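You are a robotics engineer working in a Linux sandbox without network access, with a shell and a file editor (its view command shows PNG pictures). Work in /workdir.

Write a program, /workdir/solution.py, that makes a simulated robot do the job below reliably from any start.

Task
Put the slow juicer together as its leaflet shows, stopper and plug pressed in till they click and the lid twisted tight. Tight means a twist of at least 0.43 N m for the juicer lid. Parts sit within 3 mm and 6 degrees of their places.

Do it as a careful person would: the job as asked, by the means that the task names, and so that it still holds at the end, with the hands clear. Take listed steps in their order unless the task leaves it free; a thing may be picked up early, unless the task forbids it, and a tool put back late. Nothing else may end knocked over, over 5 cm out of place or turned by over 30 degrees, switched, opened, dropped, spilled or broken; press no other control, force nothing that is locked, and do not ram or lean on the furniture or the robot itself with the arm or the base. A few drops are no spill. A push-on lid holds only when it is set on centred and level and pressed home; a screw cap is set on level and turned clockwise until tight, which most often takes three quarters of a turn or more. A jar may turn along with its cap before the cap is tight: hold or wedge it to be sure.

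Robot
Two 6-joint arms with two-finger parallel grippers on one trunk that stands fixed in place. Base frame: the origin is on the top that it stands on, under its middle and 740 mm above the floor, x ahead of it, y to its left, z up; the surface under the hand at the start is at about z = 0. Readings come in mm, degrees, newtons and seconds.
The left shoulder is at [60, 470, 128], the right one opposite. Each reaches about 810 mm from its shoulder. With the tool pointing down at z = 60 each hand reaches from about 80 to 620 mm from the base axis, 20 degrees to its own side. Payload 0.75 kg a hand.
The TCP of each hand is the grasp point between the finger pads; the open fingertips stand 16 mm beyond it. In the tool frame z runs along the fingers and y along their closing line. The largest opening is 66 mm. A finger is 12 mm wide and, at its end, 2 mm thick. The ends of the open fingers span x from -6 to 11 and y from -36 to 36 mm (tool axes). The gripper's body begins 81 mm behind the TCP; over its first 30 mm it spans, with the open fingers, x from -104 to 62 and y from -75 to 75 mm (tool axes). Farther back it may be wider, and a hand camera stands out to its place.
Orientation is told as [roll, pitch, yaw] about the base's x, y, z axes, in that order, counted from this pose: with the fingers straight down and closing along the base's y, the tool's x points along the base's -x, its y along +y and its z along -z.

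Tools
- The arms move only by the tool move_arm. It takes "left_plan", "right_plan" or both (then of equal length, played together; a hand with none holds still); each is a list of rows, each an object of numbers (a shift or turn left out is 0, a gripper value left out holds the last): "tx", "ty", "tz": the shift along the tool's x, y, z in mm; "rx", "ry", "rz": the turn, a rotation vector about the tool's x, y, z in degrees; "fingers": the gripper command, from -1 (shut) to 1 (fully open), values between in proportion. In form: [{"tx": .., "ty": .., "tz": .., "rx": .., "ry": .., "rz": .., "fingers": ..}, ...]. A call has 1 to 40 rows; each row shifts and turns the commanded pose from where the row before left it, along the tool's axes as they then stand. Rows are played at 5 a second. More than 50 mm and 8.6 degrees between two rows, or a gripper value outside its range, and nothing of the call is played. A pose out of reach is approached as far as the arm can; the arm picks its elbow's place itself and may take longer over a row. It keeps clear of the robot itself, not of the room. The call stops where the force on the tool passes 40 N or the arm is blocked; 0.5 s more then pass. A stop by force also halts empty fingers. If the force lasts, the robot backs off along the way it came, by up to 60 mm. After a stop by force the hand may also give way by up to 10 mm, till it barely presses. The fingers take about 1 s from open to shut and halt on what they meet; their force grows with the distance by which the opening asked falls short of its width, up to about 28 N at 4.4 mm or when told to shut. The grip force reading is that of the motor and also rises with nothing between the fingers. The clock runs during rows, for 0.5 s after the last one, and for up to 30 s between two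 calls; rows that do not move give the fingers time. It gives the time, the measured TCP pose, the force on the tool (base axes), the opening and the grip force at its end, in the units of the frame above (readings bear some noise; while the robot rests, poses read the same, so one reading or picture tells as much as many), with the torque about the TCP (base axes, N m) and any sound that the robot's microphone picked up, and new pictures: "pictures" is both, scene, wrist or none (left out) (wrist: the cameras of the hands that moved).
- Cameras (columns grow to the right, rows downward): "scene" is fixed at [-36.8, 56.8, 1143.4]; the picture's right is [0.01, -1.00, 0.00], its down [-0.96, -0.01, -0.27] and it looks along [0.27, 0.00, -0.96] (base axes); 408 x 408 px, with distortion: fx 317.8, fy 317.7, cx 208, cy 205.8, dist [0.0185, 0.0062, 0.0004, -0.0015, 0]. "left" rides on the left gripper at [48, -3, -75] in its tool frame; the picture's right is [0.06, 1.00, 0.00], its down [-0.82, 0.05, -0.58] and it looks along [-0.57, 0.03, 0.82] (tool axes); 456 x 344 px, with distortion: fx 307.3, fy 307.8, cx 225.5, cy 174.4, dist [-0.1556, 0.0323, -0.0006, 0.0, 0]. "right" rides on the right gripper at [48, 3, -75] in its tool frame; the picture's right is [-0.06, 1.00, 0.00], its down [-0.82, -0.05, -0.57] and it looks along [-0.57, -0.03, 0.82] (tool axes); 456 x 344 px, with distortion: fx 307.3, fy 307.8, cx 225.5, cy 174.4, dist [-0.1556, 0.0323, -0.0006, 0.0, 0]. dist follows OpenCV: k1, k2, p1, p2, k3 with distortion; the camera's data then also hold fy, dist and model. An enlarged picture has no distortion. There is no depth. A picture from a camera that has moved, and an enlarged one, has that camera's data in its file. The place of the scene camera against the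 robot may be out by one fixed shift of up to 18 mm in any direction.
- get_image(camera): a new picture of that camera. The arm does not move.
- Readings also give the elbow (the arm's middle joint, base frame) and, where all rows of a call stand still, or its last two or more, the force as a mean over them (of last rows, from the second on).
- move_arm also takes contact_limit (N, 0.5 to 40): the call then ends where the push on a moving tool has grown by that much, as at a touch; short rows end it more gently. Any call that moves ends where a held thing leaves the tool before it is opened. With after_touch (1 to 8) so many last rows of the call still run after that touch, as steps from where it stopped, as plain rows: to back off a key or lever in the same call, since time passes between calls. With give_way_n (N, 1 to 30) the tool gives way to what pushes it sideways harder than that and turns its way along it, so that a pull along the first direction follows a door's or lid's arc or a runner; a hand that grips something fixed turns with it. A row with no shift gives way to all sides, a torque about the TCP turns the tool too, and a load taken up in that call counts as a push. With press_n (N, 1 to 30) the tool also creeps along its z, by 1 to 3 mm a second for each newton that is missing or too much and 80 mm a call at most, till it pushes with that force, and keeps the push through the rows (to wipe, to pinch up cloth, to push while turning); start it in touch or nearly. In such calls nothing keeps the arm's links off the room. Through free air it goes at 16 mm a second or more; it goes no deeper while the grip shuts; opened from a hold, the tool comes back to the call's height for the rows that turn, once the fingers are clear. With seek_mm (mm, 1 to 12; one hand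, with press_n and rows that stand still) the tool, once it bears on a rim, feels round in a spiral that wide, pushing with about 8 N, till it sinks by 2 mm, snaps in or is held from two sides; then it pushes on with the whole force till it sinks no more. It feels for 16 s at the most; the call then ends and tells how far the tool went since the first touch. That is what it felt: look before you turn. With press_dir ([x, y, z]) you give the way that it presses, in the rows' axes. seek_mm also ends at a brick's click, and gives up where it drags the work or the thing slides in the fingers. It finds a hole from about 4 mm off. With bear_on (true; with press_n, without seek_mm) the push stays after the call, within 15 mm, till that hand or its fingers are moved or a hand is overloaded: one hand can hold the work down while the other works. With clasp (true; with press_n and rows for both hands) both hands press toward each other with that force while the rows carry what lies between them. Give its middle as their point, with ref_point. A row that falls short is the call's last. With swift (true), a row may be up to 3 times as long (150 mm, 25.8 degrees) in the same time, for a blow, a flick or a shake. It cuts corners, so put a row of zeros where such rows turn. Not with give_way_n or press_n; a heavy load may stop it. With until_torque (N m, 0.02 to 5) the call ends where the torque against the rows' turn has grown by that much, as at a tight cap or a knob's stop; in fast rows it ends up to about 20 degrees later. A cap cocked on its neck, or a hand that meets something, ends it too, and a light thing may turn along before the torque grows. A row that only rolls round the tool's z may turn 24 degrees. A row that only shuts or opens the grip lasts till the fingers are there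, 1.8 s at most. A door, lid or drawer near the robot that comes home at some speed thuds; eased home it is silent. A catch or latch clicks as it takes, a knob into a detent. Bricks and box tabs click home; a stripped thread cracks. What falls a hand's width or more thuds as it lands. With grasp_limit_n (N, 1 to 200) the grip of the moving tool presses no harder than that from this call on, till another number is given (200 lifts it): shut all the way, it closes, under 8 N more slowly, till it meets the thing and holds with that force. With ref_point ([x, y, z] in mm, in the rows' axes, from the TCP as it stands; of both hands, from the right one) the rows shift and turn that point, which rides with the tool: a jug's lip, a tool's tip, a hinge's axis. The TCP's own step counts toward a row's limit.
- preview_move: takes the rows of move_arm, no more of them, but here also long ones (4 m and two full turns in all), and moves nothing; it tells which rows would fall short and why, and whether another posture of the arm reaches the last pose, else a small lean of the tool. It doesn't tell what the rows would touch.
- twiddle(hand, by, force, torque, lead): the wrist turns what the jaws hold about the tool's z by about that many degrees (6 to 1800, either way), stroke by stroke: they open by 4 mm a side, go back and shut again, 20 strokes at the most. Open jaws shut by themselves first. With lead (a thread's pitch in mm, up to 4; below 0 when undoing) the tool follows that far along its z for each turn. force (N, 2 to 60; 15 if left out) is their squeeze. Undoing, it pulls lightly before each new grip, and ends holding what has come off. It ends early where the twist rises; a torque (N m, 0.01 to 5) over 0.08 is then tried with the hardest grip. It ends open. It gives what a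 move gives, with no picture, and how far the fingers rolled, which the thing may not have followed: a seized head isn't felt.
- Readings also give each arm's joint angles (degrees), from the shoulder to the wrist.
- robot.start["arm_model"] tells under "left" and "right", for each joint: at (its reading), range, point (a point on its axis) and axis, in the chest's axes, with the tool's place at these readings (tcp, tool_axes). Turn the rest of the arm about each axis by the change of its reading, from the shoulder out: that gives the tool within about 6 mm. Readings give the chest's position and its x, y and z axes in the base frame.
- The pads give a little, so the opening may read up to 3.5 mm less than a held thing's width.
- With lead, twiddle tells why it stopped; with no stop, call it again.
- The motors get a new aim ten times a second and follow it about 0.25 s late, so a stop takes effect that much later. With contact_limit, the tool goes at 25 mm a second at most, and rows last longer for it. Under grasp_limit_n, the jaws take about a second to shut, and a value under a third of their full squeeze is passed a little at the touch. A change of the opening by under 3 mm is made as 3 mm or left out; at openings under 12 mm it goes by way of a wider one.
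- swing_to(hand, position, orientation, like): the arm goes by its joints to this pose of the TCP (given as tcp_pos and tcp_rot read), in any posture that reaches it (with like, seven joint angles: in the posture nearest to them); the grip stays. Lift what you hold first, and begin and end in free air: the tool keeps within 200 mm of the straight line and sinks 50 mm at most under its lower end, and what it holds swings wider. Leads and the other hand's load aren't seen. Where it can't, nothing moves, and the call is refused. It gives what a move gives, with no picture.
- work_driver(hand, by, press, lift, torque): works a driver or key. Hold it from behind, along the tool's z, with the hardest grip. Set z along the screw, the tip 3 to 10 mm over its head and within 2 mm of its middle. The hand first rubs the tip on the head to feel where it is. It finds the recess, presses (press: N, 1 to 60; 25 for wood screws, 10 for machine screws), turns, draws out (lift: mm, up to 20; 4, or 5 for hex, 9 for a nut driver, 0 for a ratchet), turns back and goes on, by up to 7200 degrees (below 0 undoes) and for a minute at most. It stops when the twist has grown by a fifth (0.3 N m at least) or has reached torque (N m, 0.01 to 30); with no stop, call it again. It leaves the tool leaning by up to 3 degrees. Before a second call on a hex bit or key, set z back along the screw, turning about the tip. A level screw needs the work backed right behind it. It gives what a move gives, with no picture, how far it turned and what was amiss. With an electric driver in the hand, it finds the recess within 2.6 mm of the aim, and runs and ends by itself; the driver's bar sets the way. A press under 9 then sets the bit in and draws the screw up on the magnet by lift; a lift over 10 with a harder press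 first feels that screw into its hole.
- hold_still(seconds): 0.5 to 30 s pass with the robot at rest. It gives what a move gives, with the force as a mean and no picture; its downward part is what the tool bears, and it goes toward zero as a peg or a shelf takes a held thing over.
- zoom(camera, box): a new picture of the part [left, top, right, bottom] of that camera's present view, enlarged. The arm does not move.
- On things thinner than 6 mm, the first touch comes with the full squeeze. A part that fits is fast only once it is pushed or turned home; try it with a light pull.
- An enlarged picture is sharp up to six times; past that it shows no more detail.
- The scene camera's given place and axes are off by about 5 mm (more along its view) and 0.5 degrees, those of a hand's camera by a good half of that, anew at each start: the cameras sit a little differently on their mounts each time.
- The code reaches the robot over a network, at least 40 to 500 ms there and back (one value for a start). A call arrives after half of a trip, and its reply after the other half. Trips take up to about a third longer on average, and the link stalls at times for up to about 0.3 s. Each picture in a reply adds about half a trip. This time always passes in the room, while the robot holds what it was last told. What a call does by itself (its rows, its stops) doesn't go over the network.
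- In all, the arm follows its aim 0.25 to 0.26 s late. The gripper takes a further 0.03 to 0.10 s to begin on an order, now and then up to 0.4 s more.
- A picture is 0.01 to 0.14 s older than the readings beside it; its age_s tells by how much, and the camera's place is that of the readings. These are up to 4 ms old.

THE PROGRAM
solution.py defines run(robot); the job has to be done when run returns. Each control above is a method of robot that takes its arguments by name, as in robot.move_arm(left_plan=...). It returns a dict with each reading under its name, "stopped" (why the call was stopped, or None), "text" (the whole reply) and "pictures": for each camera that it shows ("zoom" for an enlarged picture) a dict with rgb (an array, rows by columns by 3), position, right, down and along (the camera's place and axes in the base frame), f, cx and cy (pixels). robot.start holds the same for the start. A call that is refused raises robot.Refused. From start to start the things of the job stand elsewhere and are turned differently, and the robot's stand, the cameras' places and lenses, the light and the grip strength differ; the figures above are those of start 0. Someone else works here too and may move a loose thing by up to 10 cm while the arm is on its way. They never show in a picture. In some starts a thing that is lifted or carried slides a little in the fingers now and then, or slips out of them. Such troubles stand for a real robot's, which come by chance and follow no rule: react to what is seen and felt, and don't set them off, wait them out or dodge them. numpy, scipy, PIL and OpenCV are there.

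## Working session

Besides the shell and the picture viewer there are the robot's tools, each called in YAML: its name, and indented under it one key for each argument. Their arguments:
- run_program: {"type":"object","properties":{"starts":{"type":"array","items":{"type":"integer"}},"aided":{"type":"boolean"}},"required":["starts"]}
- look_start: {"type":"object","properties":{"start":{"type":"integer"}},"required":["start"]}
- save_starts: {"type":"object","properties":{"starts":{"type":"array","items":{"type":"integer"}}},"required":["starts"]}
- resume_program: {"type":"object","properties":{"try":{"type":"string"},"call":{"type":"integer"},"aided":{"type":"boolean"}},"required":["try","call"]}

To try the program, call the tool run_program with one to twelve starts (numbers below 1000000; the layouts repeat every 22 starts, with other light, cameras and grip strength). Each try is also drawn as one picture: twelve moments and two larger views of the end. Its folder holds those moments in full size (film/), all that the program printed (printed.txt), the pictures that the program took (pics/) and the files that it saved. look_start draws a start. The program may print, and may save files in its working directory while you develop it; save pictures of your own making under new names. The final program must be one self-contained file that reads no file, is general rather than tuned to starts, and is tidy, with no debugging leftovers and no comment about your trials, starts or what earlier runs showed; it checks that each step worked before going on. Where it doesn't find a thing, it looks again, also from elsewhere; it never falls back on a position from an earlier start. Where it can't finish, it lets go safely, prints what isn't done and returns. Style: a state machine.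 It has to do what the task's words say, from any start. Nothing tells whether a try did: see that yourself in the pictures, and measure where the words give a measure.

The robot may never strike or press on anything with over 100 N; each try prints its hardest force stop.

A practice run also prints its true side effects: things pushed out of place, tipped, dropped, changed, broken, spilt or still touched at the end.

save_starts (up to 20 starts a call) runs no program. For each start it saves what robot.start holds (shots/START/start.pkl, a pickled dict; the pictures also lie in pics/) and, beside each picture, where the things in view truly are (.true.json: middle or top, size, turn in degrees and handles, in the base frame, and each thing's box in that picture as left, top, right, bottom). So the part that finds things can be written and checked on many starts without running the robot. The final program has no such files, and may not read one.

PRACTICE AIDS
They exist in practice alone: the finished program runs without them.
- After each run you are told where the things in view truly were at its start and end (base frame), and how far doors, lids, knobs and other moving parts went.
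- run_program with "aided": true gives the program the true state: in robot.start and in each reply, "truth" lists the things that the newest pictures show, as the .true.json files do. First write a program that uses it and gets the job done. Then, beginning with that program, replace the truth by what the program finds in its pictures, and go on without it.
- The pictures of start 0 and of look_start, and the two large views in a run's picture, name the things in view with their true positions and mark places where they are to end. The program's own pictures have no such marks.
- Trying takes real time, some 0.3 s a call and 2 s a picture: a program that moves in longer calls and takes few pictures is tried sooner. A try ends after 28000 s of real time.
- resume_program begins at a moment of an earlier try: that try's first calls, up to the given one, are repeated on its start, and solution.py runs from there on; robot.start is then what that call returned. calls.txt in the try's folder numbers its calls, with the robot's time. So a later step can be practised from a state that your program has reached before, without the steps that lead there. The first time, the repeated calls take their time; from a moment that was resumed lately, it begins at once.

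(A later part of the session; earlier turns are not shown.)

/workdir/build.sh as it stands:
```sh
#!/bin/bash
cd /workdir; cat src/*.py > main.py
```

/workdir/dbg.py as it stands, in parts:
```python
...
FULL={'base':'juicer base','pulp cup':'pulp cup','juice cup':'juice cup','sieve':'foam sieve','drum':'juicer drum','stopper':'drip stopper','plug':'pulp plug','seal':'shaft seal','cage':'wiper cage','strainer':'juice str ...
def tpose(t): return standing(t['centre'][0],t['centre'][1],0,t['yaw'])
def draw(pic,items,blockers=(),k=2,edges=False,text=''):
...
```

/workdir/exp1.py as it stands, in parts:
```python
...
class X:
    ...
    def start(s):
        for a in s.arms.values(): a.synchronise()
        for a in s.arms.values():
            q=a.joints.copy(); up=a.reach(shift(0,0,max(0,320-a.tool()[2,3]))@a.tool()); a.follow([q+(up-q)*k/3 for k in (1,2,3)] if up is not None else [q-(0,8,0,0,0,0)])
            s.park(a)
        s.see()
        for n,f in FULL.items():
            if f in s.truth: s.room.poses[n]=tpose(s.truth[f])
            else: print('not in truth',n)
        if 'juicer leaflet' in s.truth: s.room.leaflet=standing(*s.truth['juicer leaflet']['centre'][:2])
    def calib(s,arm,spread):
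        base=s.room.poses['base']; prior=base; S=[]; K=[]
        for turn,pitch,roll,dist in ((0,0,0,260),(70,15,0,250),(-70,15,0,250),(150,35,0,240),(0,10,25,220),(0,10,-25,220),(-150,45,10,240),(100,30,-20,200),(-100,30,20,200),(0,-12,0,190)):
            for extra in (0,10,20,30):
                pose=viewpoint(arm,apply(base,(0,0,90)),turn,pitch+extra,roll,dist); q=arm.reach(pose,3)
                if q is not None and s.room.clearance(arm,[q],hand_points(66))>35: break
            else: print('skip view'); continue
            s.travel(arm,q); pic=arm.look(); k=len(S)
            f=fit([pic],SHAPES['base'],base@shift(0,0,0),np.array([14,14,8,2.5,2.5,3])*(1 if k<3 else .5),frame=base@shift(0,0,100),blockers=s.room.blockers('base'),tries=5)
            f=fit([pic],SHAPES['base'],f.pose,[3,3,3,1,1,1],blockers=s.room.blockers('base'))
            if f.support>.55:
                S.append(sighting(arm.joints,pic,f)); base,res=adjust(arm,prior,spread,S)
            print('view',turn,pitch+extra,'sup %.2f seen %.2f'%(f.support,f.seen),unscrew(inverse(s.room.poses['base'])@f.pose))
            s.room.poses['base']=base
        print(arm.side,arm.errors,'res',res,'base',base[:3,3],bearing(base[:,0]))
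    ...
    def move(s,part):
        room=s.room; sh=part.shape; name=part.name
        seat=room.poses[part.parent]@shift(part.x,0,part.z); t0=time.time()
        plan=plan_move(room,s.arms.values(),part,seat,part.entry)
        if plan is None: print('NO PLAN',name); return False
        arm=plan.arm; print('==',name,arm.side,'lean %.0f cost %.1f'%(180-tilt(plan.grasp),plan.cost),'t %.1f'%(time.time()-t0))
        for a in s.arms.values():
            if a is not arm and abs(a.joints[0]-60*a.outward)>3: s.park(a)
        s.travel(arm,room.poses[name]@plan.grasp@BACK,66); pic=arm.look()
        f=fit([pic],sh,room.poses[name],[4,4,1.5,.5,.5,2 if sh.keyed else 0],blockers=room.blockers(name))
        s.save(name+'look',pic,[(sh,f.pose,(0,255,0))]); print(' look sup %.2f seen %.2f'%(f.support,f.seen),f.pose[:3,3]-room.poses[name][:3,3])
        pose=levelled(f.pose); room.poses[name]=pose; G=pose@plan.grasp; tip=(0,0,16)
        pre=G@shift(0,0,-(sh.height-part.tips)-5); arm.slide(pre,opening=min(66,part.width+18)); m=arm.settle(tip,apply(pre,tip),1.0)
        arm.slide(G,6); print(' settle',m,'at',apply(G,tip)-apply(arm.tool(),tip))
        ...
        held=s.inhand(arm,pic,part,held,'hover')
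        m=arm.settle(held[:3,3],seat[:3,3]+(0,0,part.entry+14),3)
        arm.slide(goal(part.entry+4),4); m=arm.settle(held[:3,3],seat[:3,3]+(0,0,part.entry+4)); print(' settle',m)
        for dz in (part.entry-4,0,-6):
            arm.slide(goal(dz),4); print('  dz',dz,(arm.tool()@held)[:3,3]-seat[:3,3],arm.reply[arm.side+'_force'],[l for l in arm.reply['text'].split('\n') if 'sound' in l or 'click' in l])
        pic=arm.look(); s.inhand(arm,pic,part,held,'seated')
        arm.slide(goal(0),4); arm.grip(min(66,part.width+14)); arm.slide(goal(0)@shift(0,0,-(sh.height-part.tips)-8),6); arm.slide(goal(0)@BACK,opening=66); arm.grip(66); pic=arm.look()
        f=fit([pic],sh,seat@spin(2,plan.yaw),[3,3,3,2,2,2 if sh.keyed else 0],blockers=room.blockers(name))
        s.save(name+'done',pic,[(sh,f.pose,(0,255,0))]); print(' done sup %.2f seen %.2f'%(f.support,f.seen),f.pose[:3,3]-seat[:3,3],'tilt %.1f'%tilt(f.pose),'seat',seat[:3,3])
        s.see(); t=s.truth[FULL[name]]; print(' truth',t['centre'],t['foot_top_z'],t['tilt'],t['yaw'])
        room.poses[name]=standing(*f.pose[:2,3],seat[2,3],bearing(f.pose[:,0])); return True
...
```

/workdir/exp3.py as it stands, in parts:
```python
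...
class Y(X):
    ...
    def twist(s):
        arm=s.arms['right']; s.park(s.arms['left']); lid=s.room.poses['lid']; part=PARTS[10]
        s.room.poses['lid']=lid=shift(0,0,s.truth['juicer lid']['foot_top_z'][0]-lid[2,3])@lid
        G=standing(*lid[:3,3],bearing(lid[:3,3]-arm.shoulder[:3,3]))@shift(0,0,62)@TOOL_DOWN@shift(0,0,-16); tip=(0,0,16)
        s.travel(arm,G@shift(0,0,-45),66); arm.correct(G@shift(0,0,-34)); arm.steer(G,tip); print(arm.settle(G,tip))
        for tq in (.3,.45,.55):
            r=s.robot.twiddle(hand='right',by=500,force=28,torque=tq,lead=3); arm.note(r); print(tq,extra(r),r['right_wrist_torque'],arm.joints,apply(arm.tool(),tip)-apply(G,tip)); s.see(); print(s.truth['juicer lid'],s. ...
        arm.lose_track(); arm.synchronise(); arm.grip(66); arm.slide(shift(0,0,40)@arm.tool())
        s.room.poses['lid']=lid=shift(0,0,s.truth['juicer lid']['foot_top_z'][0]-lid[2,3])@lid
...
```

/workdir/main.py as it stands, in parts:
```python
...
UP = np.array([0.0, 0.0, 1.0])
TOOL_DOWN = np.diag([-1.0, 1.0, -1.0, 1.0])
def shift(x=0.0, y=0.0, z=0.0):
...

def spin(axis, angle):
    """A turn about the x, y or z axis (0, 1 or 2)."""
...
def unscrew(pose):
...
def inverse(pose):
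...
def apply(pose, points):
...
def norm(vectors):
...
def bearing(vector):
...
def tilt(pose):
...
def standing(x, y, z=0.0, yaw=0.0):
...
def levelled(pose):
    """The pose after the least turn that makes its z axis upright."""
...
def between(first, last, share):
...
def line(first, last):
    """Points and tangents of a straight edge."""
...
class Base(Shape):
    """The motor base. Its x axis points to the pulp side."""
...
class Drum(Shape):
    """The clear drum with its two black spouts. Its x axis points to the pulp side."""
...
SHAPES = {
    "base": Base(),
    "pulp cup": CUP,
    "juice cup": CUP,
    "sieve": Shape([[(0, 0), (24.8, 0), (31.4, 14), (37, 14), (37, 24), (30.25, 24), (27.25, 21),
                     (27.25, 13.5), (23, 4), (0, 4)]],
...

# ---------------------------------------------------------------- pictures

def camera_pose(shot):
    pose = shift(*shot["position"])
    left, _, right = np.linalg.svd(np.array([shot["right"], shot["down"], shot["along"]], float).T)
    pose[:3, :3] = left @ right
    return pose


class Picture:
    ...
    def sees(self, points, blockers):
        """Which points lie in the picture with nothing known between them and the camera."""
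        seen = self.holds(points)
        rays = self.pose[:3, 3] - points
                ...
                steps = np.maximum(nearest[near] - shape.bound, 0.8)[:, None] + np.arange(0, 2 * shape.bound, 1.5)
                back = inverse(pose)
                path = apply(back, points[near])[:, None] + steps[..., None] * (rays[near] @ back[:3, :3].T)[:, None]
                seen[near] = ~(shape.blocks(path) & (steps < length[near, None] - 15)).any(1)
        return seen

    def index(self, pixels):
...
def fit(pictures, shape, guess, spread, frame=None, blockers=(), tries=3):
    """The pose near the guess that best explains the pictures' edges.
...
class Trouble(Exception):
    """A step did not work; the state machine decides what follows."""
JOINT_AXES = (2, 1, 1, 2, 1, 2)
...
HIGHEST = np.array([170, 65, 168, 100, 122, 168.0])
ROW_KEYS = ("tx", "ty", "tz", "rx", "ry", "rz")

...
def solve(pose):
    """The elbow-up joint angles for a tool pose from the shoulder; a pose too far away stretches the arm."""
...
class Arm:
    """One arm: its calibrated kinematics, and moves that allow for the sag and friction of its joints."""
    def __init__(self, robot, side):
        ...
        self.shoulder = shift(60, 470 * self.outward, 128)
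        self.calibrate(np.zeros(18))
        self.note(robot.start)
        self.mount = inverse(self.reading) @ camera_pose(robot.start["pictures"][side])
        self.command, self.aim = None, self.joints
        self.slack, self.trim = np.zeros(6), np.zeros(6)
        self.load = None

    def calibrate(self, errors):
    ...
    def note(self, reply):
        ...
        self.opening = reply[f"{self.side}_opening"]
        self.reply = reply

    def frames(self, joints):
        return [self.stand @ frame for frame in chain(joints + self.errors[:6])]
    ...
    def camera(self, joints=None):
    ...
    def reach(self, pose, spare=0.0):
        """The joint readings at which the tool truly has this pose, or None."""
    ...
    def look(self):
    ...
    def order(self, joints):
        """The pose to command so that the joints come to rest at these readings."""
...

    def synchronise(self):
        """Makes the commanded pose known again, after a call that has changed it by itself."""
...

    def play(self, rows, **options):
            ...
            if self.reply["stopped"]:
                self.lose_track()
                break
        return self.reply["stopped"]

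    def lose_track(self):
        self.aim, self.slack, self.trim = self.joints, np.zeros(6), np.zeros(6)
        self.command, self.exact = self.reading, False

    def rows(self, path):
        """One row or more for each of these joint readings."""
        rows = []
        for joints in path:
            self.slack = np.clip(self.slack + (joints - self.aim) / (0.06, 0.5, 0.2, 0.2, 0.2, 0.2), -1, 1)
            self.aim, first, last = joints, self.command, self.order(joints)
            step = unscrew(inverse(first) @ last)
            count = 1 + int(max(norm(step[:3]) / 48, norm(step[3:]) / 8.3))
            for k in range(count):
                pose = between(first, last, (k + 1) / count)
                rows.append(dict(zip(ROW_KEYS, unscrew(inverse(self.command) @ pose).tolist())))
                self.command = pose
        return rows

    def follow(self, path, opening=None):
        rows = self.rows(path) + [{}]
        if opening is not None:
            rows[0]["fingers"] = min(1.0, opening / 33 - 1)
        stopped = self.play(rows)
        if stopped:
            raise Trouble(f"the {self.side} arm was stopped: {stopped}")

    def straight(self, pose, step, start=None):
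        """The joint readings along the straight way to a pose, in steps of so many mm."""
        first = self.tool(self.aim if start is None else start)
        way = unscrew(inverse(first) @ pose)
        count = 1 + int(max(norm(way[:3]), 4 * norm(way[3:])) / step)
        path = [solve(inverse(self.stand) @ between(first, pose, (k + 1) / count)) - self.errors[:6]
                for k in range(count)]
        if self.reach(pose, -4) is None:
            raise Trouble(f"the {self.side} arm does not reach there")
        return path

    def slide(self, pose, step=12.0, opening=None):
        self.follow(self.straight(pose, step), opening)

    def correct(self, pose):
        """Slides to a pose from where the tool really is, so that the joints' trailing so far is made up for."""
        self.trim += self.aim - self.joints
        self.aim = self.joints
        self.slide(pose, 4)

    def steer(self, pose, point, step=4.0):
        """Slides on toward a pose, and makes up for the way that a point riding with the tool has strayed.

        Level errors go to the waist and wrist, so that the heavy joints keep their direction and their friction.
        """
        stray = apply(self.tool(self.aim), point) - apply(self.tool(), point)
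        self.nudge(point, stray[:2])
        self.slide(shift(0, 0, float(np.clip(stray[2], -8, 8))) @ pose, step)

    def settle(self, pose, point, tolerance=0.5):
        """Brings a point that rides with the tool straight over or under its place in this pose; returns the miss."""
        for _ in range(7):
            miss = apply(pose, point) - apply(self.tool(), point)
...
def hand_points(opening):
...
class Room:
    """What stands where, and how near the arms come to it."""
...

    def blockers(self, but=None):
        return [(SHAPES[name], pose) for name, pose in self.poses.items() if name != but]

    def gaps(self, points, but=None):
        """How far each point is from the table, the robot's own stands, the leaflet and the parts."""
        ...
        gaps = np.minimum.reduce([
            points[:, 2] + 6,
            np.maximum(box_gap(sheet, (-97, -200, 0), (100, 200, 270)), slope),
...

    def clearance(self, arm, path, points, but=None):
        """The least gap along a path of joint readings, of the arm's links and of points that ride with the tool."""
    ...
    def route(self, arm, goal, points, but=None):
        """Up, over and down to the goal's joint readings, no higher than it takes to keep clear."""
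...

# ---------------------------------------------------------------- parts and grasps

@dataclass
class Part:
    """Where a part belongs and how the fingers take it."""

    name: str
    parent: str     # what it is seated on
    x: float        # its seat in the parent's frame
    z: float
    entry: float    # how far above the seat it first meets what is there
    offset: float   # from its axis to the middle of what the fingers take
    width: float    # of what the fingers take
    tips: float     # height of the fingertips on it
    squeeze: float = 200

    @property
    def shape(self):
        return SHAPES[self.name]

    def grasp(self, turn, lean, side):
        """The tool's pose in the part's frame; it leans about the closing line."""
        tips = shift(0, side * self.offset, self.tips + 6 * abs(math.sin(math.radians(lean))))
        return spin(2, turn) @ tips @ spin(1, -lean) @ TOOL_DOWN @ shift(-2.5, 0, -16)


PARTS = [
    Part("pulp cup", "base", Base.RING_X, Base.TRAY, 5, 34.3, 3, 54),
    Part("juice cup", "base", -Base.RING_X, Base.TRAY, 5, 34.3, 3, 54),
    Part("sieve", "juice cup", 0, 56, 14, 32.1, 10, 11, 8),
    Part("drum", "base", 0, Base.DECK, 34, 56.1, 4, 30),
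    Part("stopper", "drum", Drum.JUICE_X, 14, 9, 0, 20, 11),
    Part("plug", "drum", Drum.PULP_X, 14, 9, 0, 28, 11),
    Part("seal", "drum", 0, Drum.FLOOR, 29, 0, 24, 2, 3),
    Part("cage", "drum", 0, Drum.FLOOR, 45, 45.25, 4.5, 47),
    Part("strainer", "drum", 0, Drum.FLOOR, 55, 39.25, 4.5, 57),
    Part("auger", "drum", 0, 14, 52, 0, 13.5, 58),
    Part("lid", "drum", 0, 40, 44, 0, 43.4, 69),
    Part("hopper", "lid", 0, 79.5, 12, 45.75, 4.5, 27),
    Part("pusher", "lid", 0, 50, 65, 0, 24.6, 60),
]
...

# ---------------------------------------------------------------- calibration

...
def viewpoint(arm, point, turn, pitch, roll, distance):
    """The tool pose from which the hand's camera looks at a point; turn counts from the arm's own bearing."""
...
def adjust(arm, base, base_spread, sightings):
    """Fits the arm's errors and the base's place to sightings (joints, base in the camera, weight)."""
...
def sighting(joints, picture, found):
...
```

View /workdir/tmp/m.png

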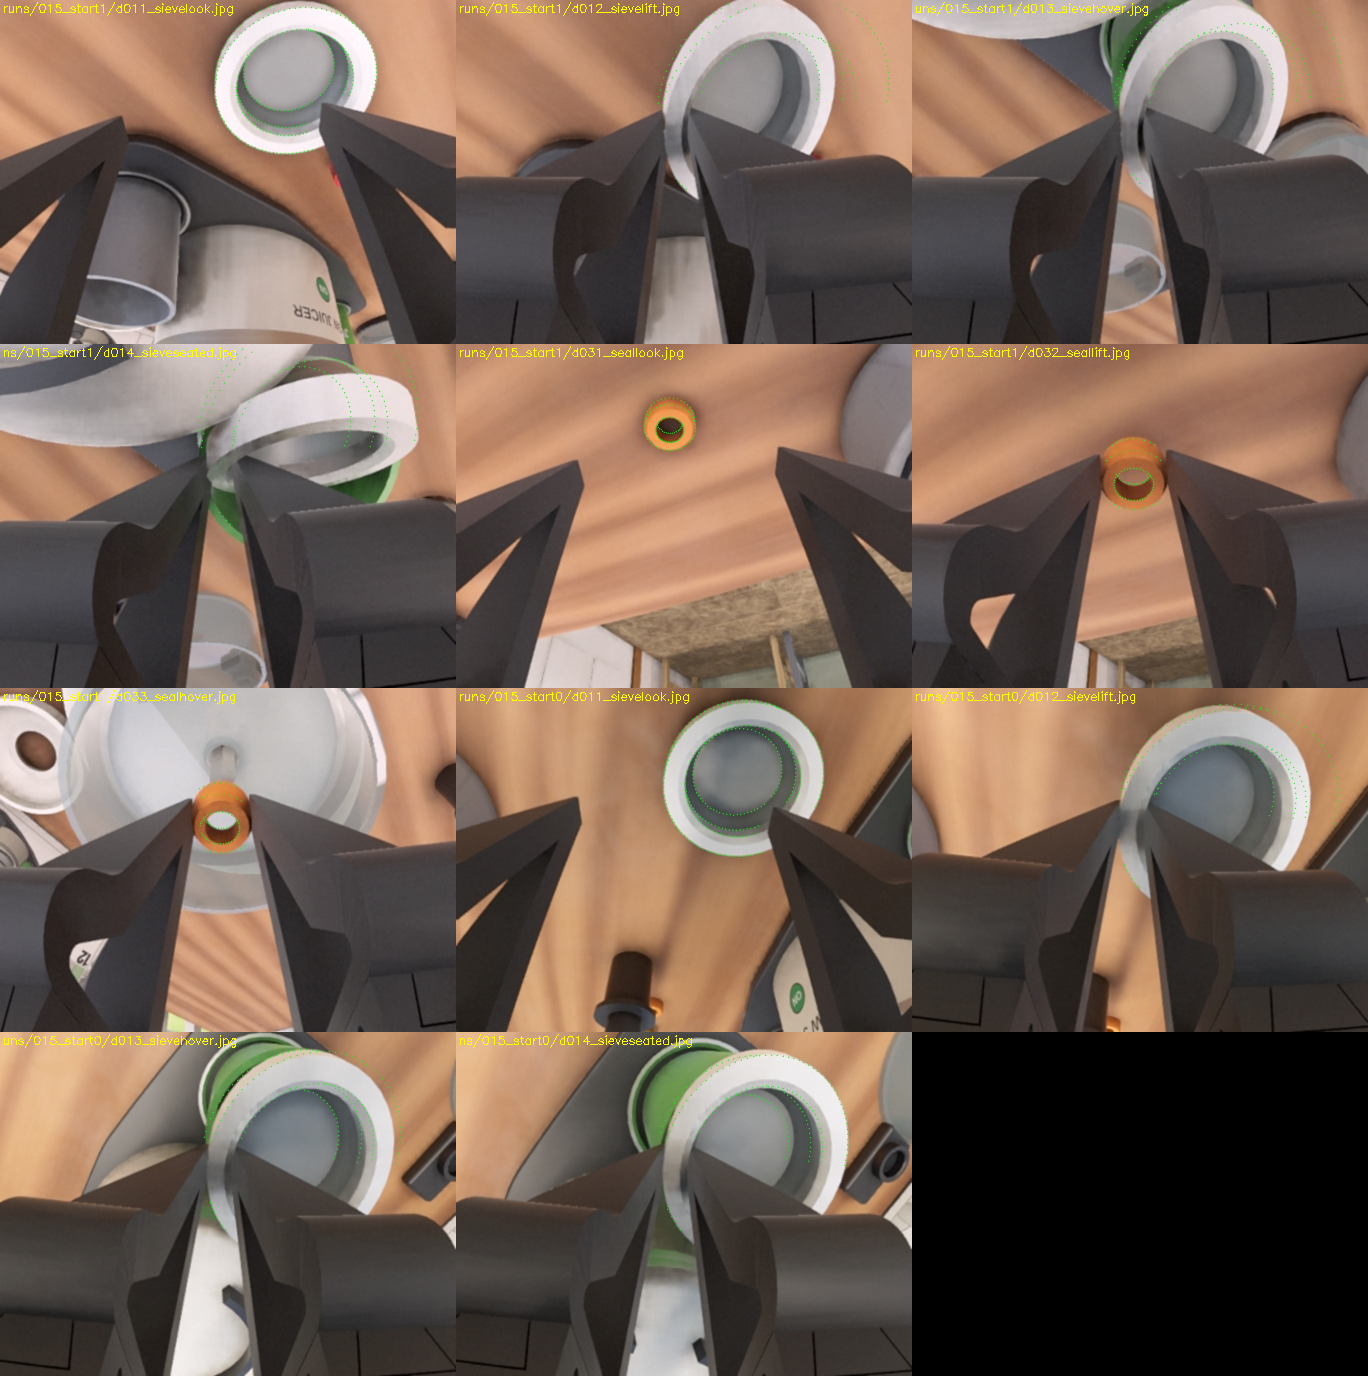

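```bash
cd /workdir
python - <<'E'
import re
p='/workdir/src/d_arm.py'; s=open(p).read()
s=s.replace('''ROW_KEYS =''','''STIFFNESS = np.radians([43, 265, 227, 10.4, 37, 10.4]) * 1000    # N mm per degree
FINGERTIPS = np.array([2.5, 0.0, 16.0])
ROW_KEYS =''')
s=s.replace('''        self.calibrate(np.zeros(18))
        self.note(robot.start)''','''        self.sounds = ""
        self.calibrate(np.zeros(18))
        self.note(robot.start)''')
s=s.replace('''        self.command, self.aim = None, self.joints
        self.slack, self.trim = np.zeros(6), np.zeros(6)
        self.load = None
''','''        self.lose_track()
''')
s=s.replace('''        self.reply = reply

''','''        self.sounds += str(reply.get("heard") or "")
        self.reply = reply

''')
a=s.index('    def synchronise(self):'); b=s.index('    def rows(self, path):')
s=s[:a]+'''    def lose_track(self):
        self.aim, self.slack, self.trim = self.joints, np.zeros(6), np.zeros(6)
        self.command, self.exact = self.reading, False

    def synchronise(self):
        """Makes the commanded pose known again, after a call that has changed it by itself."""
        self.lose_track()
        pose = self.order(self.aim)
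        turn = Rotation.from_matrix((pose @ TOOL_DOWN)[:3, :3]).as_euler("xyz", degrees=True)
        self.note(self.robot.swing_to(hand=self.side, position=pose[:3, 3].tolist(), orientation=turn.tolist(),
                                      like=list(self.reply[f"{self.side}_joint angles"])))
        self.command, self.exact = pose, True

    def play(self, rows, **options):
        for first in range(0, len(rows), 40):
            self.note(self.robot.move_arm(**{f"{self.side}_plan": rows[first:first + 40]}, **options))
            if self.reply["stopped"]:
                self.lose_track()
                raise Trouble(f"the {self.side} arm {self.reply['stopped']}")

'''+s[b:]
a=s.index('    def follow(self'); 
s=s[:a]+'''    def follow(self, path, opening=None):
        rows = self.rows(path) + [{}]
        if opening is not None:
            rows[0]["fingers"] = opening / 33 - 1
        self.play(rows)

    def slide(self, pose, step=12.0, opening=None):
        """Moves straight to a pose, in rows of so many mm."""
        if self.reach(pose, -4) is None:
            raise Trouble(f"the {self.side} arm does not reach there")
        first = self.tool(self.aim)
        way = unscrew(inverse(first) @ pose)
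        count = 1 + int(max(norm(way[:3]), 4 * norm(way[3:])) / step)
        self.follow([solve(inverse(self.stand) @ between(first, pose, (k + 1) / count)) - self.errors[:6]
                     for k in range(count)], opening)

    def correct(self, pose):
        """Slides to a pose from where the tool really is, so that the joints' trailing so far is made up for."""
        self.trim += self.aim - self.joints
        self.aim = self.joints
        self.slide(pose, 4)

    def miss(self, pose, point):
        """The way from a point that rides with the tool to its place at this pose."""
        return apply(pose, point) - apply(self.tool(), point)

    def nudge(self, point, miss):
        """Adds a small level correction by the waist and wrist, whose friction is least."""
        share = np.array([1, 0, 0, 0.5, 1, 0])
        rates = np.array([self.miss(self.tool(self.joints + step), point) for step in np.diag(share)])[:, :2]
        step = 0.8 * share * (rates @ np.linalg.solve(rates.T @ rates + 0.3 * np.eye(2), miss[:2]))
        self.slack = np.clip(self.slack + step / (0.08, 1, 1, 0.3, 0.3, 1), -1, 1)
        self.trim += step

    def settle(self, pose, point, tolerance=0.5):
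        """Brings a point that rides with the tool straight over or under its place at this pose."""
        for _ in range(7):
            if norm(self.miss(pose, point)[:2]) < tolerance:
                break
            self.nudge(point, self.miss(pose, point))
            self.follow([self.aim])

    def sink(self, pose, point, stride=3.5):
        """Lowers the tool to a pose in short steps, or till something bears it; returns the height that is left."""
        height, strain = -self.miss(pose, point)[2], 0.0
        while height > 0.7 and strain < 6.5:
            step = min(stride, height + 0.3)
            self.nudge(point, self.miss(pose, point))
            aimed = apply(self.tool(self.aim), point)[2] - apply(pose, point)[2]
            self.slide(shift(0, 0, aimed - step) @ pose, 2.5)
            before, height = height, -self.miss(pose, point)[2]
            strain = max(0.0, strain + step - (before - height))
        return height

    def bear_down(self, point, force, turn=0.0):
        """Pushes straight down at a point that rides with the tool, and turns about it; returns how far it sank."""
        spot = apply(self.tool(), point)
        aim = self.reach(standing(*spot, turn) @ shift(*-spot) @ self.tool(), -4)
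        if aim is None:
            raise Trouble(f"the {self.side} arm does not reach there")
        self.trim = np.array([frame[:3, axis] @ np.cross(spot - frame[:3, 3], -force * UP)
                              for frame, axis in zip(self.frames(aim), JOINT_AXES)]) / STIFFNESS
        self.aim, self.slack = aim, np.clip(self.trim / 0.2, -1, 1)
        self.play(self.rows([aim]) + [{}, {}])
        return spot[2] - apply(self.tool(), point)[2]

    def seek(self, point):
        """Feels round for the hole under what the fingers hold; returns how far it sank."""
        before = self.tool()
        self.play([{}] * 5, press_n=8, seek_mm=4, press_dir=(-UP @ self.reading[:3, :3]).tolist())
        self.synchronise()
        return self.miss(before, point)[2]

    def grip(self, opening, force=200):
        """Sets the fingers to an opening, or shuts them with a limited force."""
        self.play([{"fingers": opening / 33 - 1}, {}], grasp_limit_n=force)

'''
open(p,'w').write(s)

p='/workdir/src/c_vision.py'; s=open(p).read()
s=s.replace("back = inverse(pose)\n                path","back = np.linalg.inv(pose)\n                path")
open(p,'w').write(s)

p='/workdir/src/f_parts.py'; s=open(p).read()
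a=s.index('# ---------------------------------------------------------------- calibration')
cal=s[a:]
new='''# ---------------------------------------------------------------- parts and grasps

@dataclass
class Part:
    """Where a part belongs and how the fingers take it."""

    name: str
    parent: str             # what it is seated on
    x: float                # its seat in the parent's frame
    z: float
    entry: float            # how far above the seat it first meets what is there
    offset: float           # from its axis to the middle of what the fingers take
    width: float            # of what the fingers take
    tips: float             # height of the fingertips on it
    squashes: tuple = (1,)  # the shares of its width that the grip may leave it
    squeeze: float = 200
    drop: float = 0.0       # how far above the seat it is let go

    @property
    def shape(self):
        return SHAPES[self.name]

    @property
    def opening(self):
        return min(66.0, self.width + 16)

    def grasp(self, turn, lean, side):
        """The tool's pose in the part's frame; it leans about the closing line."""
        tips = shift(0, side * self.offset, self.tips + 6 * abs(math.sin(math.radians(lean))))
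        return spin(2, turn) @ tips @ spin(1, -lean) @ TOOL_DOWN @ shift(*-FINGERTIPS)


PARTS = [
    Part("pulp cup", "base", Base.RING_X, Base.TRAY, 5, 34.3, 3, 54),
    Part("juice cup", "base", -Base.RING_X, Base.TRAY, 5, 34.3, 3, 54),
    Part("sieve", "juice cup", 0, 56, 14, 32.1, 10, 11, (0.64, 0.7, 0.76, 0.82, 0.9), drop=3),
    Part("drum", "base", 0, Base.DECK, 34, 56.1, 4, 30),
    Part("stopper", "drum", Drum.JUICE_X, 14, 9, 0, 20, 12, (0.86, 0.93, 1)),
    Part("plug", "drum", Drum.PULP_X, 14, 9, 0, 28, 12, (0.86, 0.93, 1)),
    Part("seal", "drum", 0, Drum.FLOOR, 29, 0, 24, 1.5, (0.7, 0.78, 0.86, 0.94), 6, drop=20),
    Part("cage", "drum", 0, Drum.FLOOR, 45, 45.25, 4.5, 47),
    Part("strainer", "drum", 0, Drum.FLOOR, 55, 39.25, 4.5, 57),
    Part("auger", "drum", 0, 14, 52, 0, 13.5, 58),
    Part("lid", "drum", 0, 40, 44, 0, 43.4, 69),
    Part("hopper", "lid", 0, 79.5, 12, 45.75, 4.5, 27),
    Part("pusher", "lid", 0, 50, 65, 0, 24.6, 60),
]
BACK = shift(0, 0, -55)
LEANS = (0, 10, -10, 20, -20, 30, -30, 40, -40, 50, -50)
TURNS = np.arange(0, 360, 15.0)


@dataclass
class Move:
    """One carry of a part, to its seat or to a free spot of the table."""

    part: Part
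    arm: Arm
    grasp: np.ndarray       # the tool in the part's frame
    source: np.ndarray
    target: np.ndarray
    to_seat: bool
    cost: float
    holding: bool = False

    @property
    def entry(self):
        return self.part.entry if self.to_seat else 6.0

    @property
    def foot(self):
        """The middle of the part's underside, in the tool frame."""
        return inverse(self.grasp)[:3, 3]

    def tool(self, height=0.0):
        """The tool's pose with the part so far above its target."""
        return shift(0, 0, height) @ self.target @ self.grasp

    def height(self):
        return -self.arm.miss(self.tool(), self.foot)[2]


def awkwardness(room, arm, part, pose, rise, limit):
    """How ill a tool pose suits the arm, with the ways up and back from it, and how little room the hand has."""
    path = []
    for stop in (pose, shift(0, 0, rise) @ pose, pose @ BACK):
        path.append(arm.reach(stop, 3))
        if path[-1] is None:
            return np.inf
    _, _, elbow, roll, pitch, twist = np.abs(path).T
    cost = ((max(0, 40 - elbow.min()) / 14) ** 2 + (max(0, 60 - elbow[0]) / 18) ** 2 + (roll.max() / 60) ** 2
            + (twist.max() / 200) ** 2 + (max(0, 35 - pitch.min()) / 10) ** 2)
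    gap = room.clearance(arm, path, hand_points(part.opening), part.name) if cost < limit else 0
    return np.inf if gap < 2.5 else cost + 4 * (max(0, 14 - gap) / 10) ** 2


def best_turn(room, arm, part, place, grasp, rise, limit=40.0):
    """The cost and pose of the turn about the part's own axis at which a grasp suits this place best."""
    best = np.inf, place
    for turn in (0,) if part.shape.keyed else TURNS:
        turned = place @ spin(2, turn)
        cost = awkwardness(room, arm, part, turned @ grasp, rise, min(limit, best[0]))
        if cost < min(limit, best[0]):
            best = cost, turned
    return best


def plan_move(room, arms, part, source, target, to_seat):
    """The move whose arm and grasp suit both the place where the part is and its target, or None."""
    best, limit = None, 25.0
    for lean, arm, side, turn in itertools.product(LEANS, arms, (1, -1) if part.offset else (1,),
                                                   TURNS if part.shape.keyed else (0,)):
        grasp, cost = part.grasp(turn, lean, side), (lean / 20) ** 2
        if cost >= limit:
            break
        picking, taken = best_turn(room, arm, part, source, grasp, 30, limit - cost)
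        if cost + picking < limit:
            rise = part.entry + 22 if to_seat else 28
            putting, put = best_turn(room, arm, part, target, grasp, rise, limit - cost - picking)
            if cost + picking + putting < limit:
                limit = cost + picking + putting
                best = Move(part, arm, grasp, taken, put, to_seat, limit)
    return best


def free_spots(room, part, near):
    """Places on the table with room for the part and the fingers, the nearest to a point first."""
    spots = np.array([(x, y, 0.0) for x in range(130, 580, 25) for y in range(-400, 330, 25)])
    gaps = np.min([room.gaps(spots + (0, 0, z), part.name, table=False) for z in (8, 45)], axis=0)
    spots = spots[gaps > part.shape.bound + 20]
    yaw = bearing(room.poses["base"][:, 0])
    return [standing(*spot, yaw) for spot in spots[np.argsort(norm(spots[:, :2] - near[:2]))]]


'''
open(p,'w').write(new+cal)

p='/workdir/src/e_room.py'; s=open(p).read()
s=s.replace('def gaps(self, points, but=None):','def gaps(self, points, but=None, table=True):').replace("points[:, 2] + 6,","points[:, 2] + (6 if table else 1000),")
s=s.replace('''    def blockers(self, but=None):''','''    def seat(self, part):
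        return self.poses[part.parent] @ shift(part.x, 0, part.z)

    def place_base(self, pose):
        """Puts the base here, with all that is seated on it."""
        change = pose @ inverse(self.poses.get("base", pose))
        self.poses.update({name: change @ self.poses[name] for name in self.seated}, base=pose)

    def blockers(self, but=None):''')
open(p,'w').write(s)
E
cat > src/h_job.py <<'E'
# ---------------------------------------------------------------- the job

CALIBRATION_VIEWS = ((0, 0, 0, 260), (70, 15, 0, 250), (-70, 15, 0, 250), (150, 35, 0, 240), (0, 10, 25, 220),
                     (0, 10, -25, 220), (-150, 45, 10, 240), (100, 30, -20, 200), (-100, 30, 20, 200), (0, -12, 0, 190))


class Job:
    """The state machine. Each state is a method that returns the next one; Trouble leads to recover."""

    def __init__(self, robot):
        self.robot = robot
        self.arms = [Arm(robot, "right"), Arm(robot, "left")]
        self.room = Room()
        self.move = None
        self.calibrated = False
        self.troubles = 0

    def run(self):
        state = self.survey
        while state:
            try:
                state = state()
            except (Trouble, self.robot.Refused) as trouble:
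                print(f"{state.__name__}: {trouble}")
                self.troubles += 1
                state = self.recover if self.troubles < 6 else None

    # ---- ways

    def travel(self, arm, pose, opening=None):
        """Takes the hand, with what it holds, through free air to a pose."""
        goal = arm.reach(pose, -2)
        if goal is None:
            raise Trouble(f"the {arm.side} arm does not reach there")
        if not arm.exact:
            arm.synchronise()
        points = hand_points(max(arm.opening, opening or 0))
        if self.move and self.move.holding and self.move.arm is arm:
            points = np.r_[points, apply(inverse(self.move.grasp), self.move.part.shape.points[::5])]
        arm.trim = np.zeros(6)
        arm.follow(self.room.route(arm, goal, points), opening)

    def park(self, but=None):
        """Swings the arms out to the sides, where they hide nothing and are out of each other's way."""
        for arm in self.arms:
            pose = arm.shoulder @ spin(2, 60 * arm.outward) @ shift(420, 0, 172) @ TOOL_DOWN
            if arm is not but and norm(arm.miss(pose, FINGERTIPS)) > 40:
                self.travel(arm, pose)

    def back_off(self, arm, opening):
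        arm.bear_down(FINGERTIPS, 0)
        here = arm.tool()
        arm.grip(opening)
        arm.slide(here @ shift(0, 0, -25), 5)
        arm.slide(here @ BACK, 10)

    # ---- looks

    def locate(self, arm, name, guess, spread):
        """Fits a part near its guessed pose in a new picture of the hand's camera."""
        shape = SHAPES[name]
        spread = (*spread[:5], spread[5] * shape.keyed)
        return fit([arm.look()], shape, guess, spread, blockers=self.room.blockers(name))

    def check_hold(self):
        """Finds how the part really sits in the fingers."""
        move, arm, part = self.move, self.move.arm, self.move.part
        if not 0.3 * part.width < arm.opening < part.width + 6:
            move.holding = False
            raise Trouble(f"the fingers don't hold the {part.name}")
        picture, tool = arm.look(), arm.tool()
        for spread in ((2, 1, 2, 3, 3, 2), (6, 2, 6, 7, 12, 7)):
            squashes = [tool @ np.diag([1, share, 1, 1]) @ inverse(move.grasp) for share in part.squashes]
            found, guess = max(((fit([picture], part.shape, guess, spread, tool @ shift(0, 0, 12)), guess)
                                for guess in squashes), key=lambda pair: pair[0].merit)
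            if found.support > 0.55:
                break
        if found.support < 0.4:
            raise Trouble(f"the {part.name} doesn't show in the fingers")
        move.grasp = move.grasp @ inverse(tool) @ guess @ np.linalg.inv(found.pose) @ tool

    # ---- states

    def survey(self):
        self.park()
        return self.choose if self.calibrated else self.calibrate

    def calibrate(self):
        """Each hand's camera sees the base from several sides, which tells the errors of its arm."""
        for arm, spread in zip(self.arms, ((15, 15, 1), (0.1, 0.1, 0.02))):
            self.park(but=arm)
            first, sightings = self.room.poses["base"], []
            for turn, pitch, roll, distance in CALIBRATION_VIEWS:
                base = self.room.poses["base"]
                poses = [viewpoint(arm, apply(base, (0, 0, 90)), turn, pitch + more, roll, distance)
                         for more in (0, 10, 20, 30)]
                poses = [pose for pose in poses if arm.reach(pose, 3) is not None
                         and self.room.clearance(arm, [arm.reach(pose)], hand_points(66)) > 35]
                if not poses:
                    continue
                self.travel(arm, poses[0], 66)
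                picture, blockers = arm.look(), self.room.blockers("base")
                doubt = np.array([14, 14, 8, 2.5, 2.5, 3]) * (1 if len(sightings) < 3 else 0.5)
                found = fit([picture], SHAPES["base"], base, doubt, base @ shift(0, 0, 100), blockers, 5)
                found = fit([picture], SHAPES["base"], found.pose, (3, 3, 3, 1, 1, 1), blockers=blockers)
                if found.support > 0.55:
                    sightings.append(sighting(arm.joints, picture, found))
                    self.room.place_base(adjust(arm, first, spread, sightings)[0])
            if len(sightings) < 5:
                raise Trouble(f"the {arm.side} hand's camera doesn't find the base")
        self.calibrated = True
        return self.survey

    def choose(self):
        """Plans the move of the next part: to its seat, or first to a spot from which an arm can take it there."""
        room = self.room
        part = next((part for part in PARTS if part.name not in room.seated), None)
        if part is None:
            self.park()
            return None
        source, seat = room.poses[part.name], room.seat(part)
        self.move = plan_move(room, self.arms, part, source, seat, True)
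        if self.move is None:
            for spot in free_spots(room, part, (source + seat)[:3, 3] / 2)[:40]:
                if plan_move(room, self.arms, part, spot, seat, True):
                    self.move = plan_move(room, self.arms, part, source, spot, False)
                    if self.move:
                        break
            else:
                raise Trouble(f"no arm can take the {part.name}")
        return self.approach

    def approach(self):
        move, arm, part = self.move, self.move.arm, self.move.part
        self.park(but=arm)
        self.travel(arm, move.source @ move.grasp @ BACK, part.opening)
        found = self.locate(arm, part.name, move.source, (5, 5, 1.5, 0.5, 0.5, 3))
        if found.support < 0.5:
            raise Trouble(f"the {part.name} is not where it was")
        move.source = self.room.poses[part.name] = levelled(found.pose)
        return self.grasp

    def grasp(self):
        move, arm, part = self.move, self.move.arm, self.move.part
        pose, clear = move.source @ move.grasp, part.shape.height - part.tips + 5
        arm.slide(shift(0, 0, clear + 12) @ pose)
        arm.correct(shift(0, 0, clear + 3) @ pose)
        arm.settle(pose, FINGERTIPS, 1.5)
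        if arm.sink(pose, FINGERTIPS, 5) > 4:
            raise Trouble(f"the fingers meet something above the {part.name}")
        arm.settle(pose, FINGERTIPS, 1.2)
        arm.grip(0, part.squeeze)
        move.grasp, move.holding = inverse(move.source) @ arm.tool(), True
        del self.room.poses[part.name]
        arm.slide(shift(0, 0, 30) @ pose, 6)
        return self.carry

    def carry(self):
        move, arm = self.move, self.move.arm
        self.check_hold()
        cost, move.target = best_turn(self.room, arm, move.part, move.target, move.grasp, move.entry + 22)
        if cost == np.inf:
            raise Trouble(f"the {move.part.name} can't be put there as it is held")
        self.travel(arm, move.tool(move.entry + 22))
        self.check_hold()
        arm.sounds = ""
        return self.lower

    def lower(self):
        move, arm, part = self.move, self.move.arm, self.move.part
        arm.correct(move.tool(move.entry + 11))
        arm.sink(move.tool(move.entry + 3), move.foot)
        arm.settle(move.tool(), move.foot, 0.4)
        drop = part.drop * move.to_seat
        for _ in range(6):
            if arm.sink(move.tool(drop), move.foot) < 3:
                return self.release
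            if arm.bear_down(move.foot, 8) < 1.5 and not self.work_in():
                break
            arm.bear_down(move.foot, 0)
        raise Trouble(f"the {part.name} stays {move.height():.0f} mm above its place")

    def work_in(self):
        """Tries to get a part that rests on an edge to go on: the auger by turning, all by feeling round."""
        move, arm = self.move, self.move.arm
        if move.part.name == "auger":
            for turn in [6] * 6 + [-6] * 12:
                move.target = move.target @ spin(2, turn)
                if arm.bear_down(move.foot, 7, turn) > 2:
                    return True
        return arm.seek(move.foot) > 1.5

    def release(self):
        move, arm, part = self.move, self.move.arm, self.move.part
        if move.to_seat and part.name in ("stopper", "plug"):
            self.push_till_click(move.foot, 24)
        self.back_off(arm, part.opening)
        move.holding = False
        self.room.poses[part.name] = move.target
        if not move.to_seat:
            return self.choose
        return {"stopper": self.click, "plug": self.click, "lid": self.tighten}.get(part.name, self.verify)

    def push_till_click(self, point, most):
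        arm = self.move.arm
        for force in range(8, most + 1, 4):
            if "snap" in arm.sounds:
                break
            arm.bear_down(point, force)

    def click(self):
        """Presses a bung that hasn't clicked yet home with the shut fingertips."""
        move, arm = self.move, self.move.arm
        if "snap" not in arm.sounds:
            pose = move.tool()
            pose = shift(*apply(move.target, (0, 0, move.part.shape.height)) - apply(pose, FINGERTIPS)) @ pose
            arm.slide(shift(0, 0, 20) @ pose, opening=0)
            arm.correct(shift(0, 0, 10) @ pose)
            arm.settle(pose, FINGERTIPS, 0.8)
            arm.sink(shift(0, 0, -3) @ pose, FINGERTIPS)
            self.push_till_click(FINGERTIPS, 36)
            self.back_off(arm, 0)
        return self.verify

    def tighten(self):
        arm, lid = self.arms[0], self.room.poses["lid"]
        self.park(but=arm)
        pose = standing(*lid[:3, 3], bearing(lid[:3, 3] - arm.shoulder[:3, 3])) @ shift(0, 0, 70) @ TOOL_DOWN
        self.travel(arm, shift(0, 0, 52) @ pose, 66)
        arm.correct(shift(0, 0, 42) @ pose)
        arm.sink(pose, (0, 0, 16), 6)
        arm.settle(pose, (0, 0, 16))
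        for torque in (0.3, 0.5, 0.6):
            arm.note(self.robot.twiddle(hand=arm.side, by=500, force=28, torque=torque, lead=3))
        arm.synchronise()
        arm.grip(66)
        arm.slide(shift(0, 0, 52) @ pose, 6)
        self.move.arm = arm
        return self.verify

    def verify(self):
        move, part = self.move, self.move.part
        found = self.locate(move.arm, part.name, move.target, (2.5, 2.5, 4, 1.5, 1.5, 1.5))
        self.room.seated.add(part.name)
        if part.name == "juice cup":
            self.room.poses[part.name] = standing(*found.pose[:2, 3], move.target[2, 3])
        return self.choose

    def recover(self):
        move = self.move
        if move and move.holding:
            move.arm.synchronise()
            move.arm.slide(shift(0, 0, max(10, move.entry + 22 - move.height())) @ move.arm.tool(), 6)
            return self.carry
        return self.survey


def run(robot):
    Job(robot).run()
E
./build.sh
cat > dev.py <<'E'
import main, os, time, sys
from dbg import *
SHORT={v:k for k,v in FULL.items()}
def r1(v): return '['+' '.join('%.1f'%x for x in np.ravel(v))+']'
LOG=[]
def say(*a):
    LOG.append(' '.join(str(x) for x in a)); open('log.txt','a').write(LOG[-1]+'\n')
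class Spy:
    def __init__(s,r): s._r=r; s.start=r.start; s.Refused=r.Refused; s.n=0; s.truth={}; s.job=None; s.t=0; s.take(r.start)
    def take(s,r):
        for t in r.get('truth') or []:
            n=SHORT.get(t['name'],t['name']); o=s.truth.get(n); m=s.job and s.job.move
            if n in FULL and o and (norm(np.array(t['centre'])-o['ref'])>1.8) and not (m and m.part.name==n and m.holding): say('    [%d] MOVED'%s.n,n,r1(o['ref']),r1(t['centre']),t['tilt']); o=None
            t['ref']=t['centre'] if o is None or (m and m.part.name==n and m.holding) else o['ref']; s.truth[n]=t
    def __getattr__(s,name):
        def f(**k):
            r=getattr(s._r,name)(**k); s.n+=1; s.take(r); s.t=r.get('time_s',s.t)
            if r.get('heard') or r.get('stopped'): say('    [%d]'%s.n,r.get('heard'),r.get('stopped'))
            if name=='twiddle' or 'seek_mm' in k: say('    [%d]'%s.n,name,[l for l in r['text'].split('\n') if not l.startswith(('time_s','left_','right_','chest','truth'))],r.get('right_wrist_torque'))
            return r
        return f
def tr(spy,n):
    t=spy.truth.get(n); return t and 'T%s z%.0f tilt %s yaw %.0f'%(r1(t['centre'][:2]),t['foot_top_z'][0],t['tilt'],t['yaw'])
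class Dev(Job):
    cheat=True; cache=True; k=0
    def save(s,tag,pic,items,text=''):
        s.k+=1; cv2.imwrite(f'd{s.k:03d}_{tag.replace(" ","")}.jpg',draw(pic,items,text=text),[1,80])
    def survey(s):
        if not s.cheat: return Job.survey(s)
        s.park(); s.robot.get_image(camera='scene')
        for n in FULL:
            t=s.robot.truth.get(n)
            if t is None: say('not in truth',n); continue
            if n not in s.room.seated and not (n=='base' and s.calibrated):
                s.room.poses[n]=standing(*t['centre'][:2],t['foot_top_z'][0],t['yaw'])
                if n in s.presume and t['foot_top_z'][0]>8: s.room.seated.add(n)
        if 'juicer leaflet' in s.robot.truth: s.room.leaflet=standing(*s.robot.truth['juicer leaflet']['centre'][:2])
        s.presume=()
        return s.choose if s.calibrated else s.calibrate
    presume=[p.name for p in PARTS]
    def calibrate(s):
        st=s.robot.start; key='/workdir/tmp/cal2_%s.pkl'%'_'.join('%.0f'%v for v in st['pictures']['scene']['position'])
        if s.cache and os.path.exists(key):
            c=pickle.load(open(key,'rb'))
            for a,e in zip(s.arms,c['errors']): a.calibrate(e)
            if s.cheat and st['time_s']>5:
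                off=c['base'][:3,3]-c['true']
                for n in s.room.poses: s.room.poses[n]=shift(*off)@s.room.poses[n]
                s.room.poses['base'][:3,:3]=c['base'][:3,:3]
            else: s.room.place_base(c['base'])
            s.calibrated=True; s.off=c['base'][:3,3]-c['true']; return s.choose if s.cheat else s.survey
        t=s.room.poses['base'][:3,3].copy(); nxt=Job.calibrate(s)
        if 'base' in s.robot.truth: t=np.r_[s.robot.truth['base']['centre'][:2],0]
        s.off=s.room.poses['base'][:3,3]-t; say(' off',r1(s.off),*[r1(a.errors) for a in s.arms])
        pickle.dump(dict(errors=[a.errors for a in s.arms],base=s.room.poses['base'],true=t),open(key,'wb')); return nxt
    def shifted(s):
        pass
def install(job,spy):
    import functools
    fit0=main.fit; job.fits=[]
    def fit1(pics,shape,guess,spread,frame=None,blockers=(),tries=3):
        f=fit0(pics,shape,guess,spread,frame,blockers,tries); job.fits.append((pics[0],shape,guess,f)); return f
    main.fit=fit1
    def wrap_(obj,name,after):
        f=getattr(obj,name)
        @functools.wraps(f)
        def g(*a,**k):
            job.fits.clear() if name in('locate','check_hold') else 0
            b=job.move and job.move.grasp.copy()
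            try: r=f(*a,**k)
            except Exception as e:
                if name=='check_hold' and job.fits: after(None,a,k,b)
                raise
            after(r,a,k,b); return r
        setattr(obj,name,g)
    def a_locate(r,a,k,b):
        pic=job.fits[-1][0]; job.save(a[1]+'_look',pic,[(SHAPES[a[1]],r.pose,(0,255,0))],'%.2f'%r.support)
        say('  look',a[1],'sup %.2f seen %.2f'%(r.support,r.seen),r1(r.pose[:3,3]-a[2][:3,3]),'tilt %.1f'%tilt(r.pose),tr(spy,a[1]))
    def a_hold(r,a,k,b):
        m=job.move; pic,shape,guess,f=max(job.fits[-len(m.part.squashes):],key=lambda t:t[3].merit); job.save(m.part.name+'_hold',pic,[(shape,f.pose,(0,255,0))],'%.2f'%f.support)
        P=m.arm.tool()@inverse(m.grasp)
        say('  hold sup %.2f seen %.2f k %.2f n %d'%(f.support,f.seen,np.linalg.det(guess),len(job.fits)),r1(unscrew(shift(0,0,-12)@inverse(m.grasp)@b@shift(0,0,12))),'open',m.arm.opening,'tilt %.1f'%tilt(P),'at',r1(P[:3,3]-job.off),tr(spy,m.part.name))
        if m.to_seat and norm((P-m.target)[:2,3])<25:
            for n in dict.fromkeys([m.part.parent,'base']):
                G=job.room.poses[n]; g=fit0([pic],SHAPES[n],G,(1.5,1.5,.5,.1,.1,.5*SHAPES[n].keyed),blockers=job.room.blockers(n)+[(shape,f.pose)])
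                say('     mate',n,'sup %.2f seen %.2f'%(g.support,g.seen),r1((g.pose@inverse(G)@m.target-m.target)[:3,3]))
    wrap_(job,'locate',a_locate); wrap_(job,'check_hold',a_hold)
    for arm in job.arms:
        def a_motion(name,arm=arm):
            def after(r,a,k,b):
                m=job.move
                if name=='bear_down' and a[1]==0: return
                if m and m.holding: say('   [%d]'%spy.n,name,a[1:] if name=='bear_down' else '','%.1f'%(r or 0),'foot',r1(-arm.miss(m.tool(),m.foot)),'tilt %.1f'%tilt(arm.tool()@inverse(m.grasp)),r1(arm.reply[arm.side+'_force']),arm.opening)
                elif name=='bear_down': say('   [%d]'%spy.n,name,a[1:],'%.1f'%r,'tips',r1(apply(arm.tool(),FINGERTIPS)-m.target[:3,3]),r1(arm.reply[arm.side+'_force']))
                elif name=='sink': say('   [%d]'%spy.n,name,r1(-arm.miss(a[0],a[1])))
            return after
        for name in('sink','settle','bear_down','seek'): wrap_(arm,name,a_motion(name))
    def state(name):
        f=getattr(job,name)
        @functools.wraps(f)
        def g():
            m=job.move
            if name=='approach': say('==',m.part.name,m.arm.side,'lean %.0f cost %.1f'%(180-tilt(m.grasp),m.cost),'' if m.to_seat else 'RELAY '+r1(m.target[:2,3]),'call',spy.n,'t %.0f real %.0f'%(spy.t,time.time()-T0))
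            elif name not in('choose','grasp','carry','lower','release','verify'): say(' >',name,'call',spy.n)
            try: return f()
            except Exception as e: say(' TROUBLE',name,e); raise
        setattr(job,name,g)
    for name in STATES:
        if hasattr(job,name): state(name)
STATES='survey calibrate choose approach grasp carry lower release click tighten verify recover seat_seal inspect search finish'.split()
def run(robot,**opt):
    global T0; T0=time.time()
    spy=Spy(robot); job=spy.job=Dev(spy); job.off=np.zeros(3); job.__dict__.update(opt); install(job,spy)
    try: job.run()
    finally:
        spy.get_image(camera='scene'); say('END t %.0f real %.0f calls %d'%(spy.t,time.time()-T0,spy.n))
        for n in FULL: say('  ',n,tr(spy,n))
E
cat > solution.py <<'E'
import sys; sys.path.insert(0,'/workdir')
from dev import run
E
python -c "import dev"; python - <<'E'
import pickle,glob,numpy as np,sys
sys.path.insert(0,'/workdir')
from dbg import *
import time
for k in range(12):
    S=pickle.load(open(f'/workdir/runs/004_start{k}/survey.pkl','rb')); st=pickle.load(open(f'/workdir/shots/{k}/start.pkl','rb'))
    class R: start=st
    arms=[Arm(R,'right'),Arm(R,'left')]; room=Room(); T={t['name']:t for t in S['truth']}
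    for n,f in FULL.items():
        if f in T: room.poses[n]=tpose(T[f])
    room.leaflet=standing(*T['juicer leaflet']['centre'][:2]) if 'juicer leaflet' in T else room.leaflet
    out=[];t0=time.time()
    for p in PARTS:
        if p.name not in room.poses: out.append(p.name+'?'); room.poses[p.name]=room.seat(p); room.seated.add(p.name); continue
        m=plan_move(room,arms,p,room.poses[p.name],room.seat(p),True)
        out.append('%s%.0f/%.0f'%(m.arm.side[0],180-tilt(m.grasp),m.cost) if m else 'NONE '+p.name)
        room.poses[p.name]=room.seat(p); room.seated.add(p.name)
    print(k,room.poses['base'][:2,3],' '.join(out),'%.1fs'%(time.time()-t0))
E
```

```text
Traceback (most recent call last):
  File "<stdin>", line 8, in <module>
TypeError: string indices must be integers, not 'str'
```

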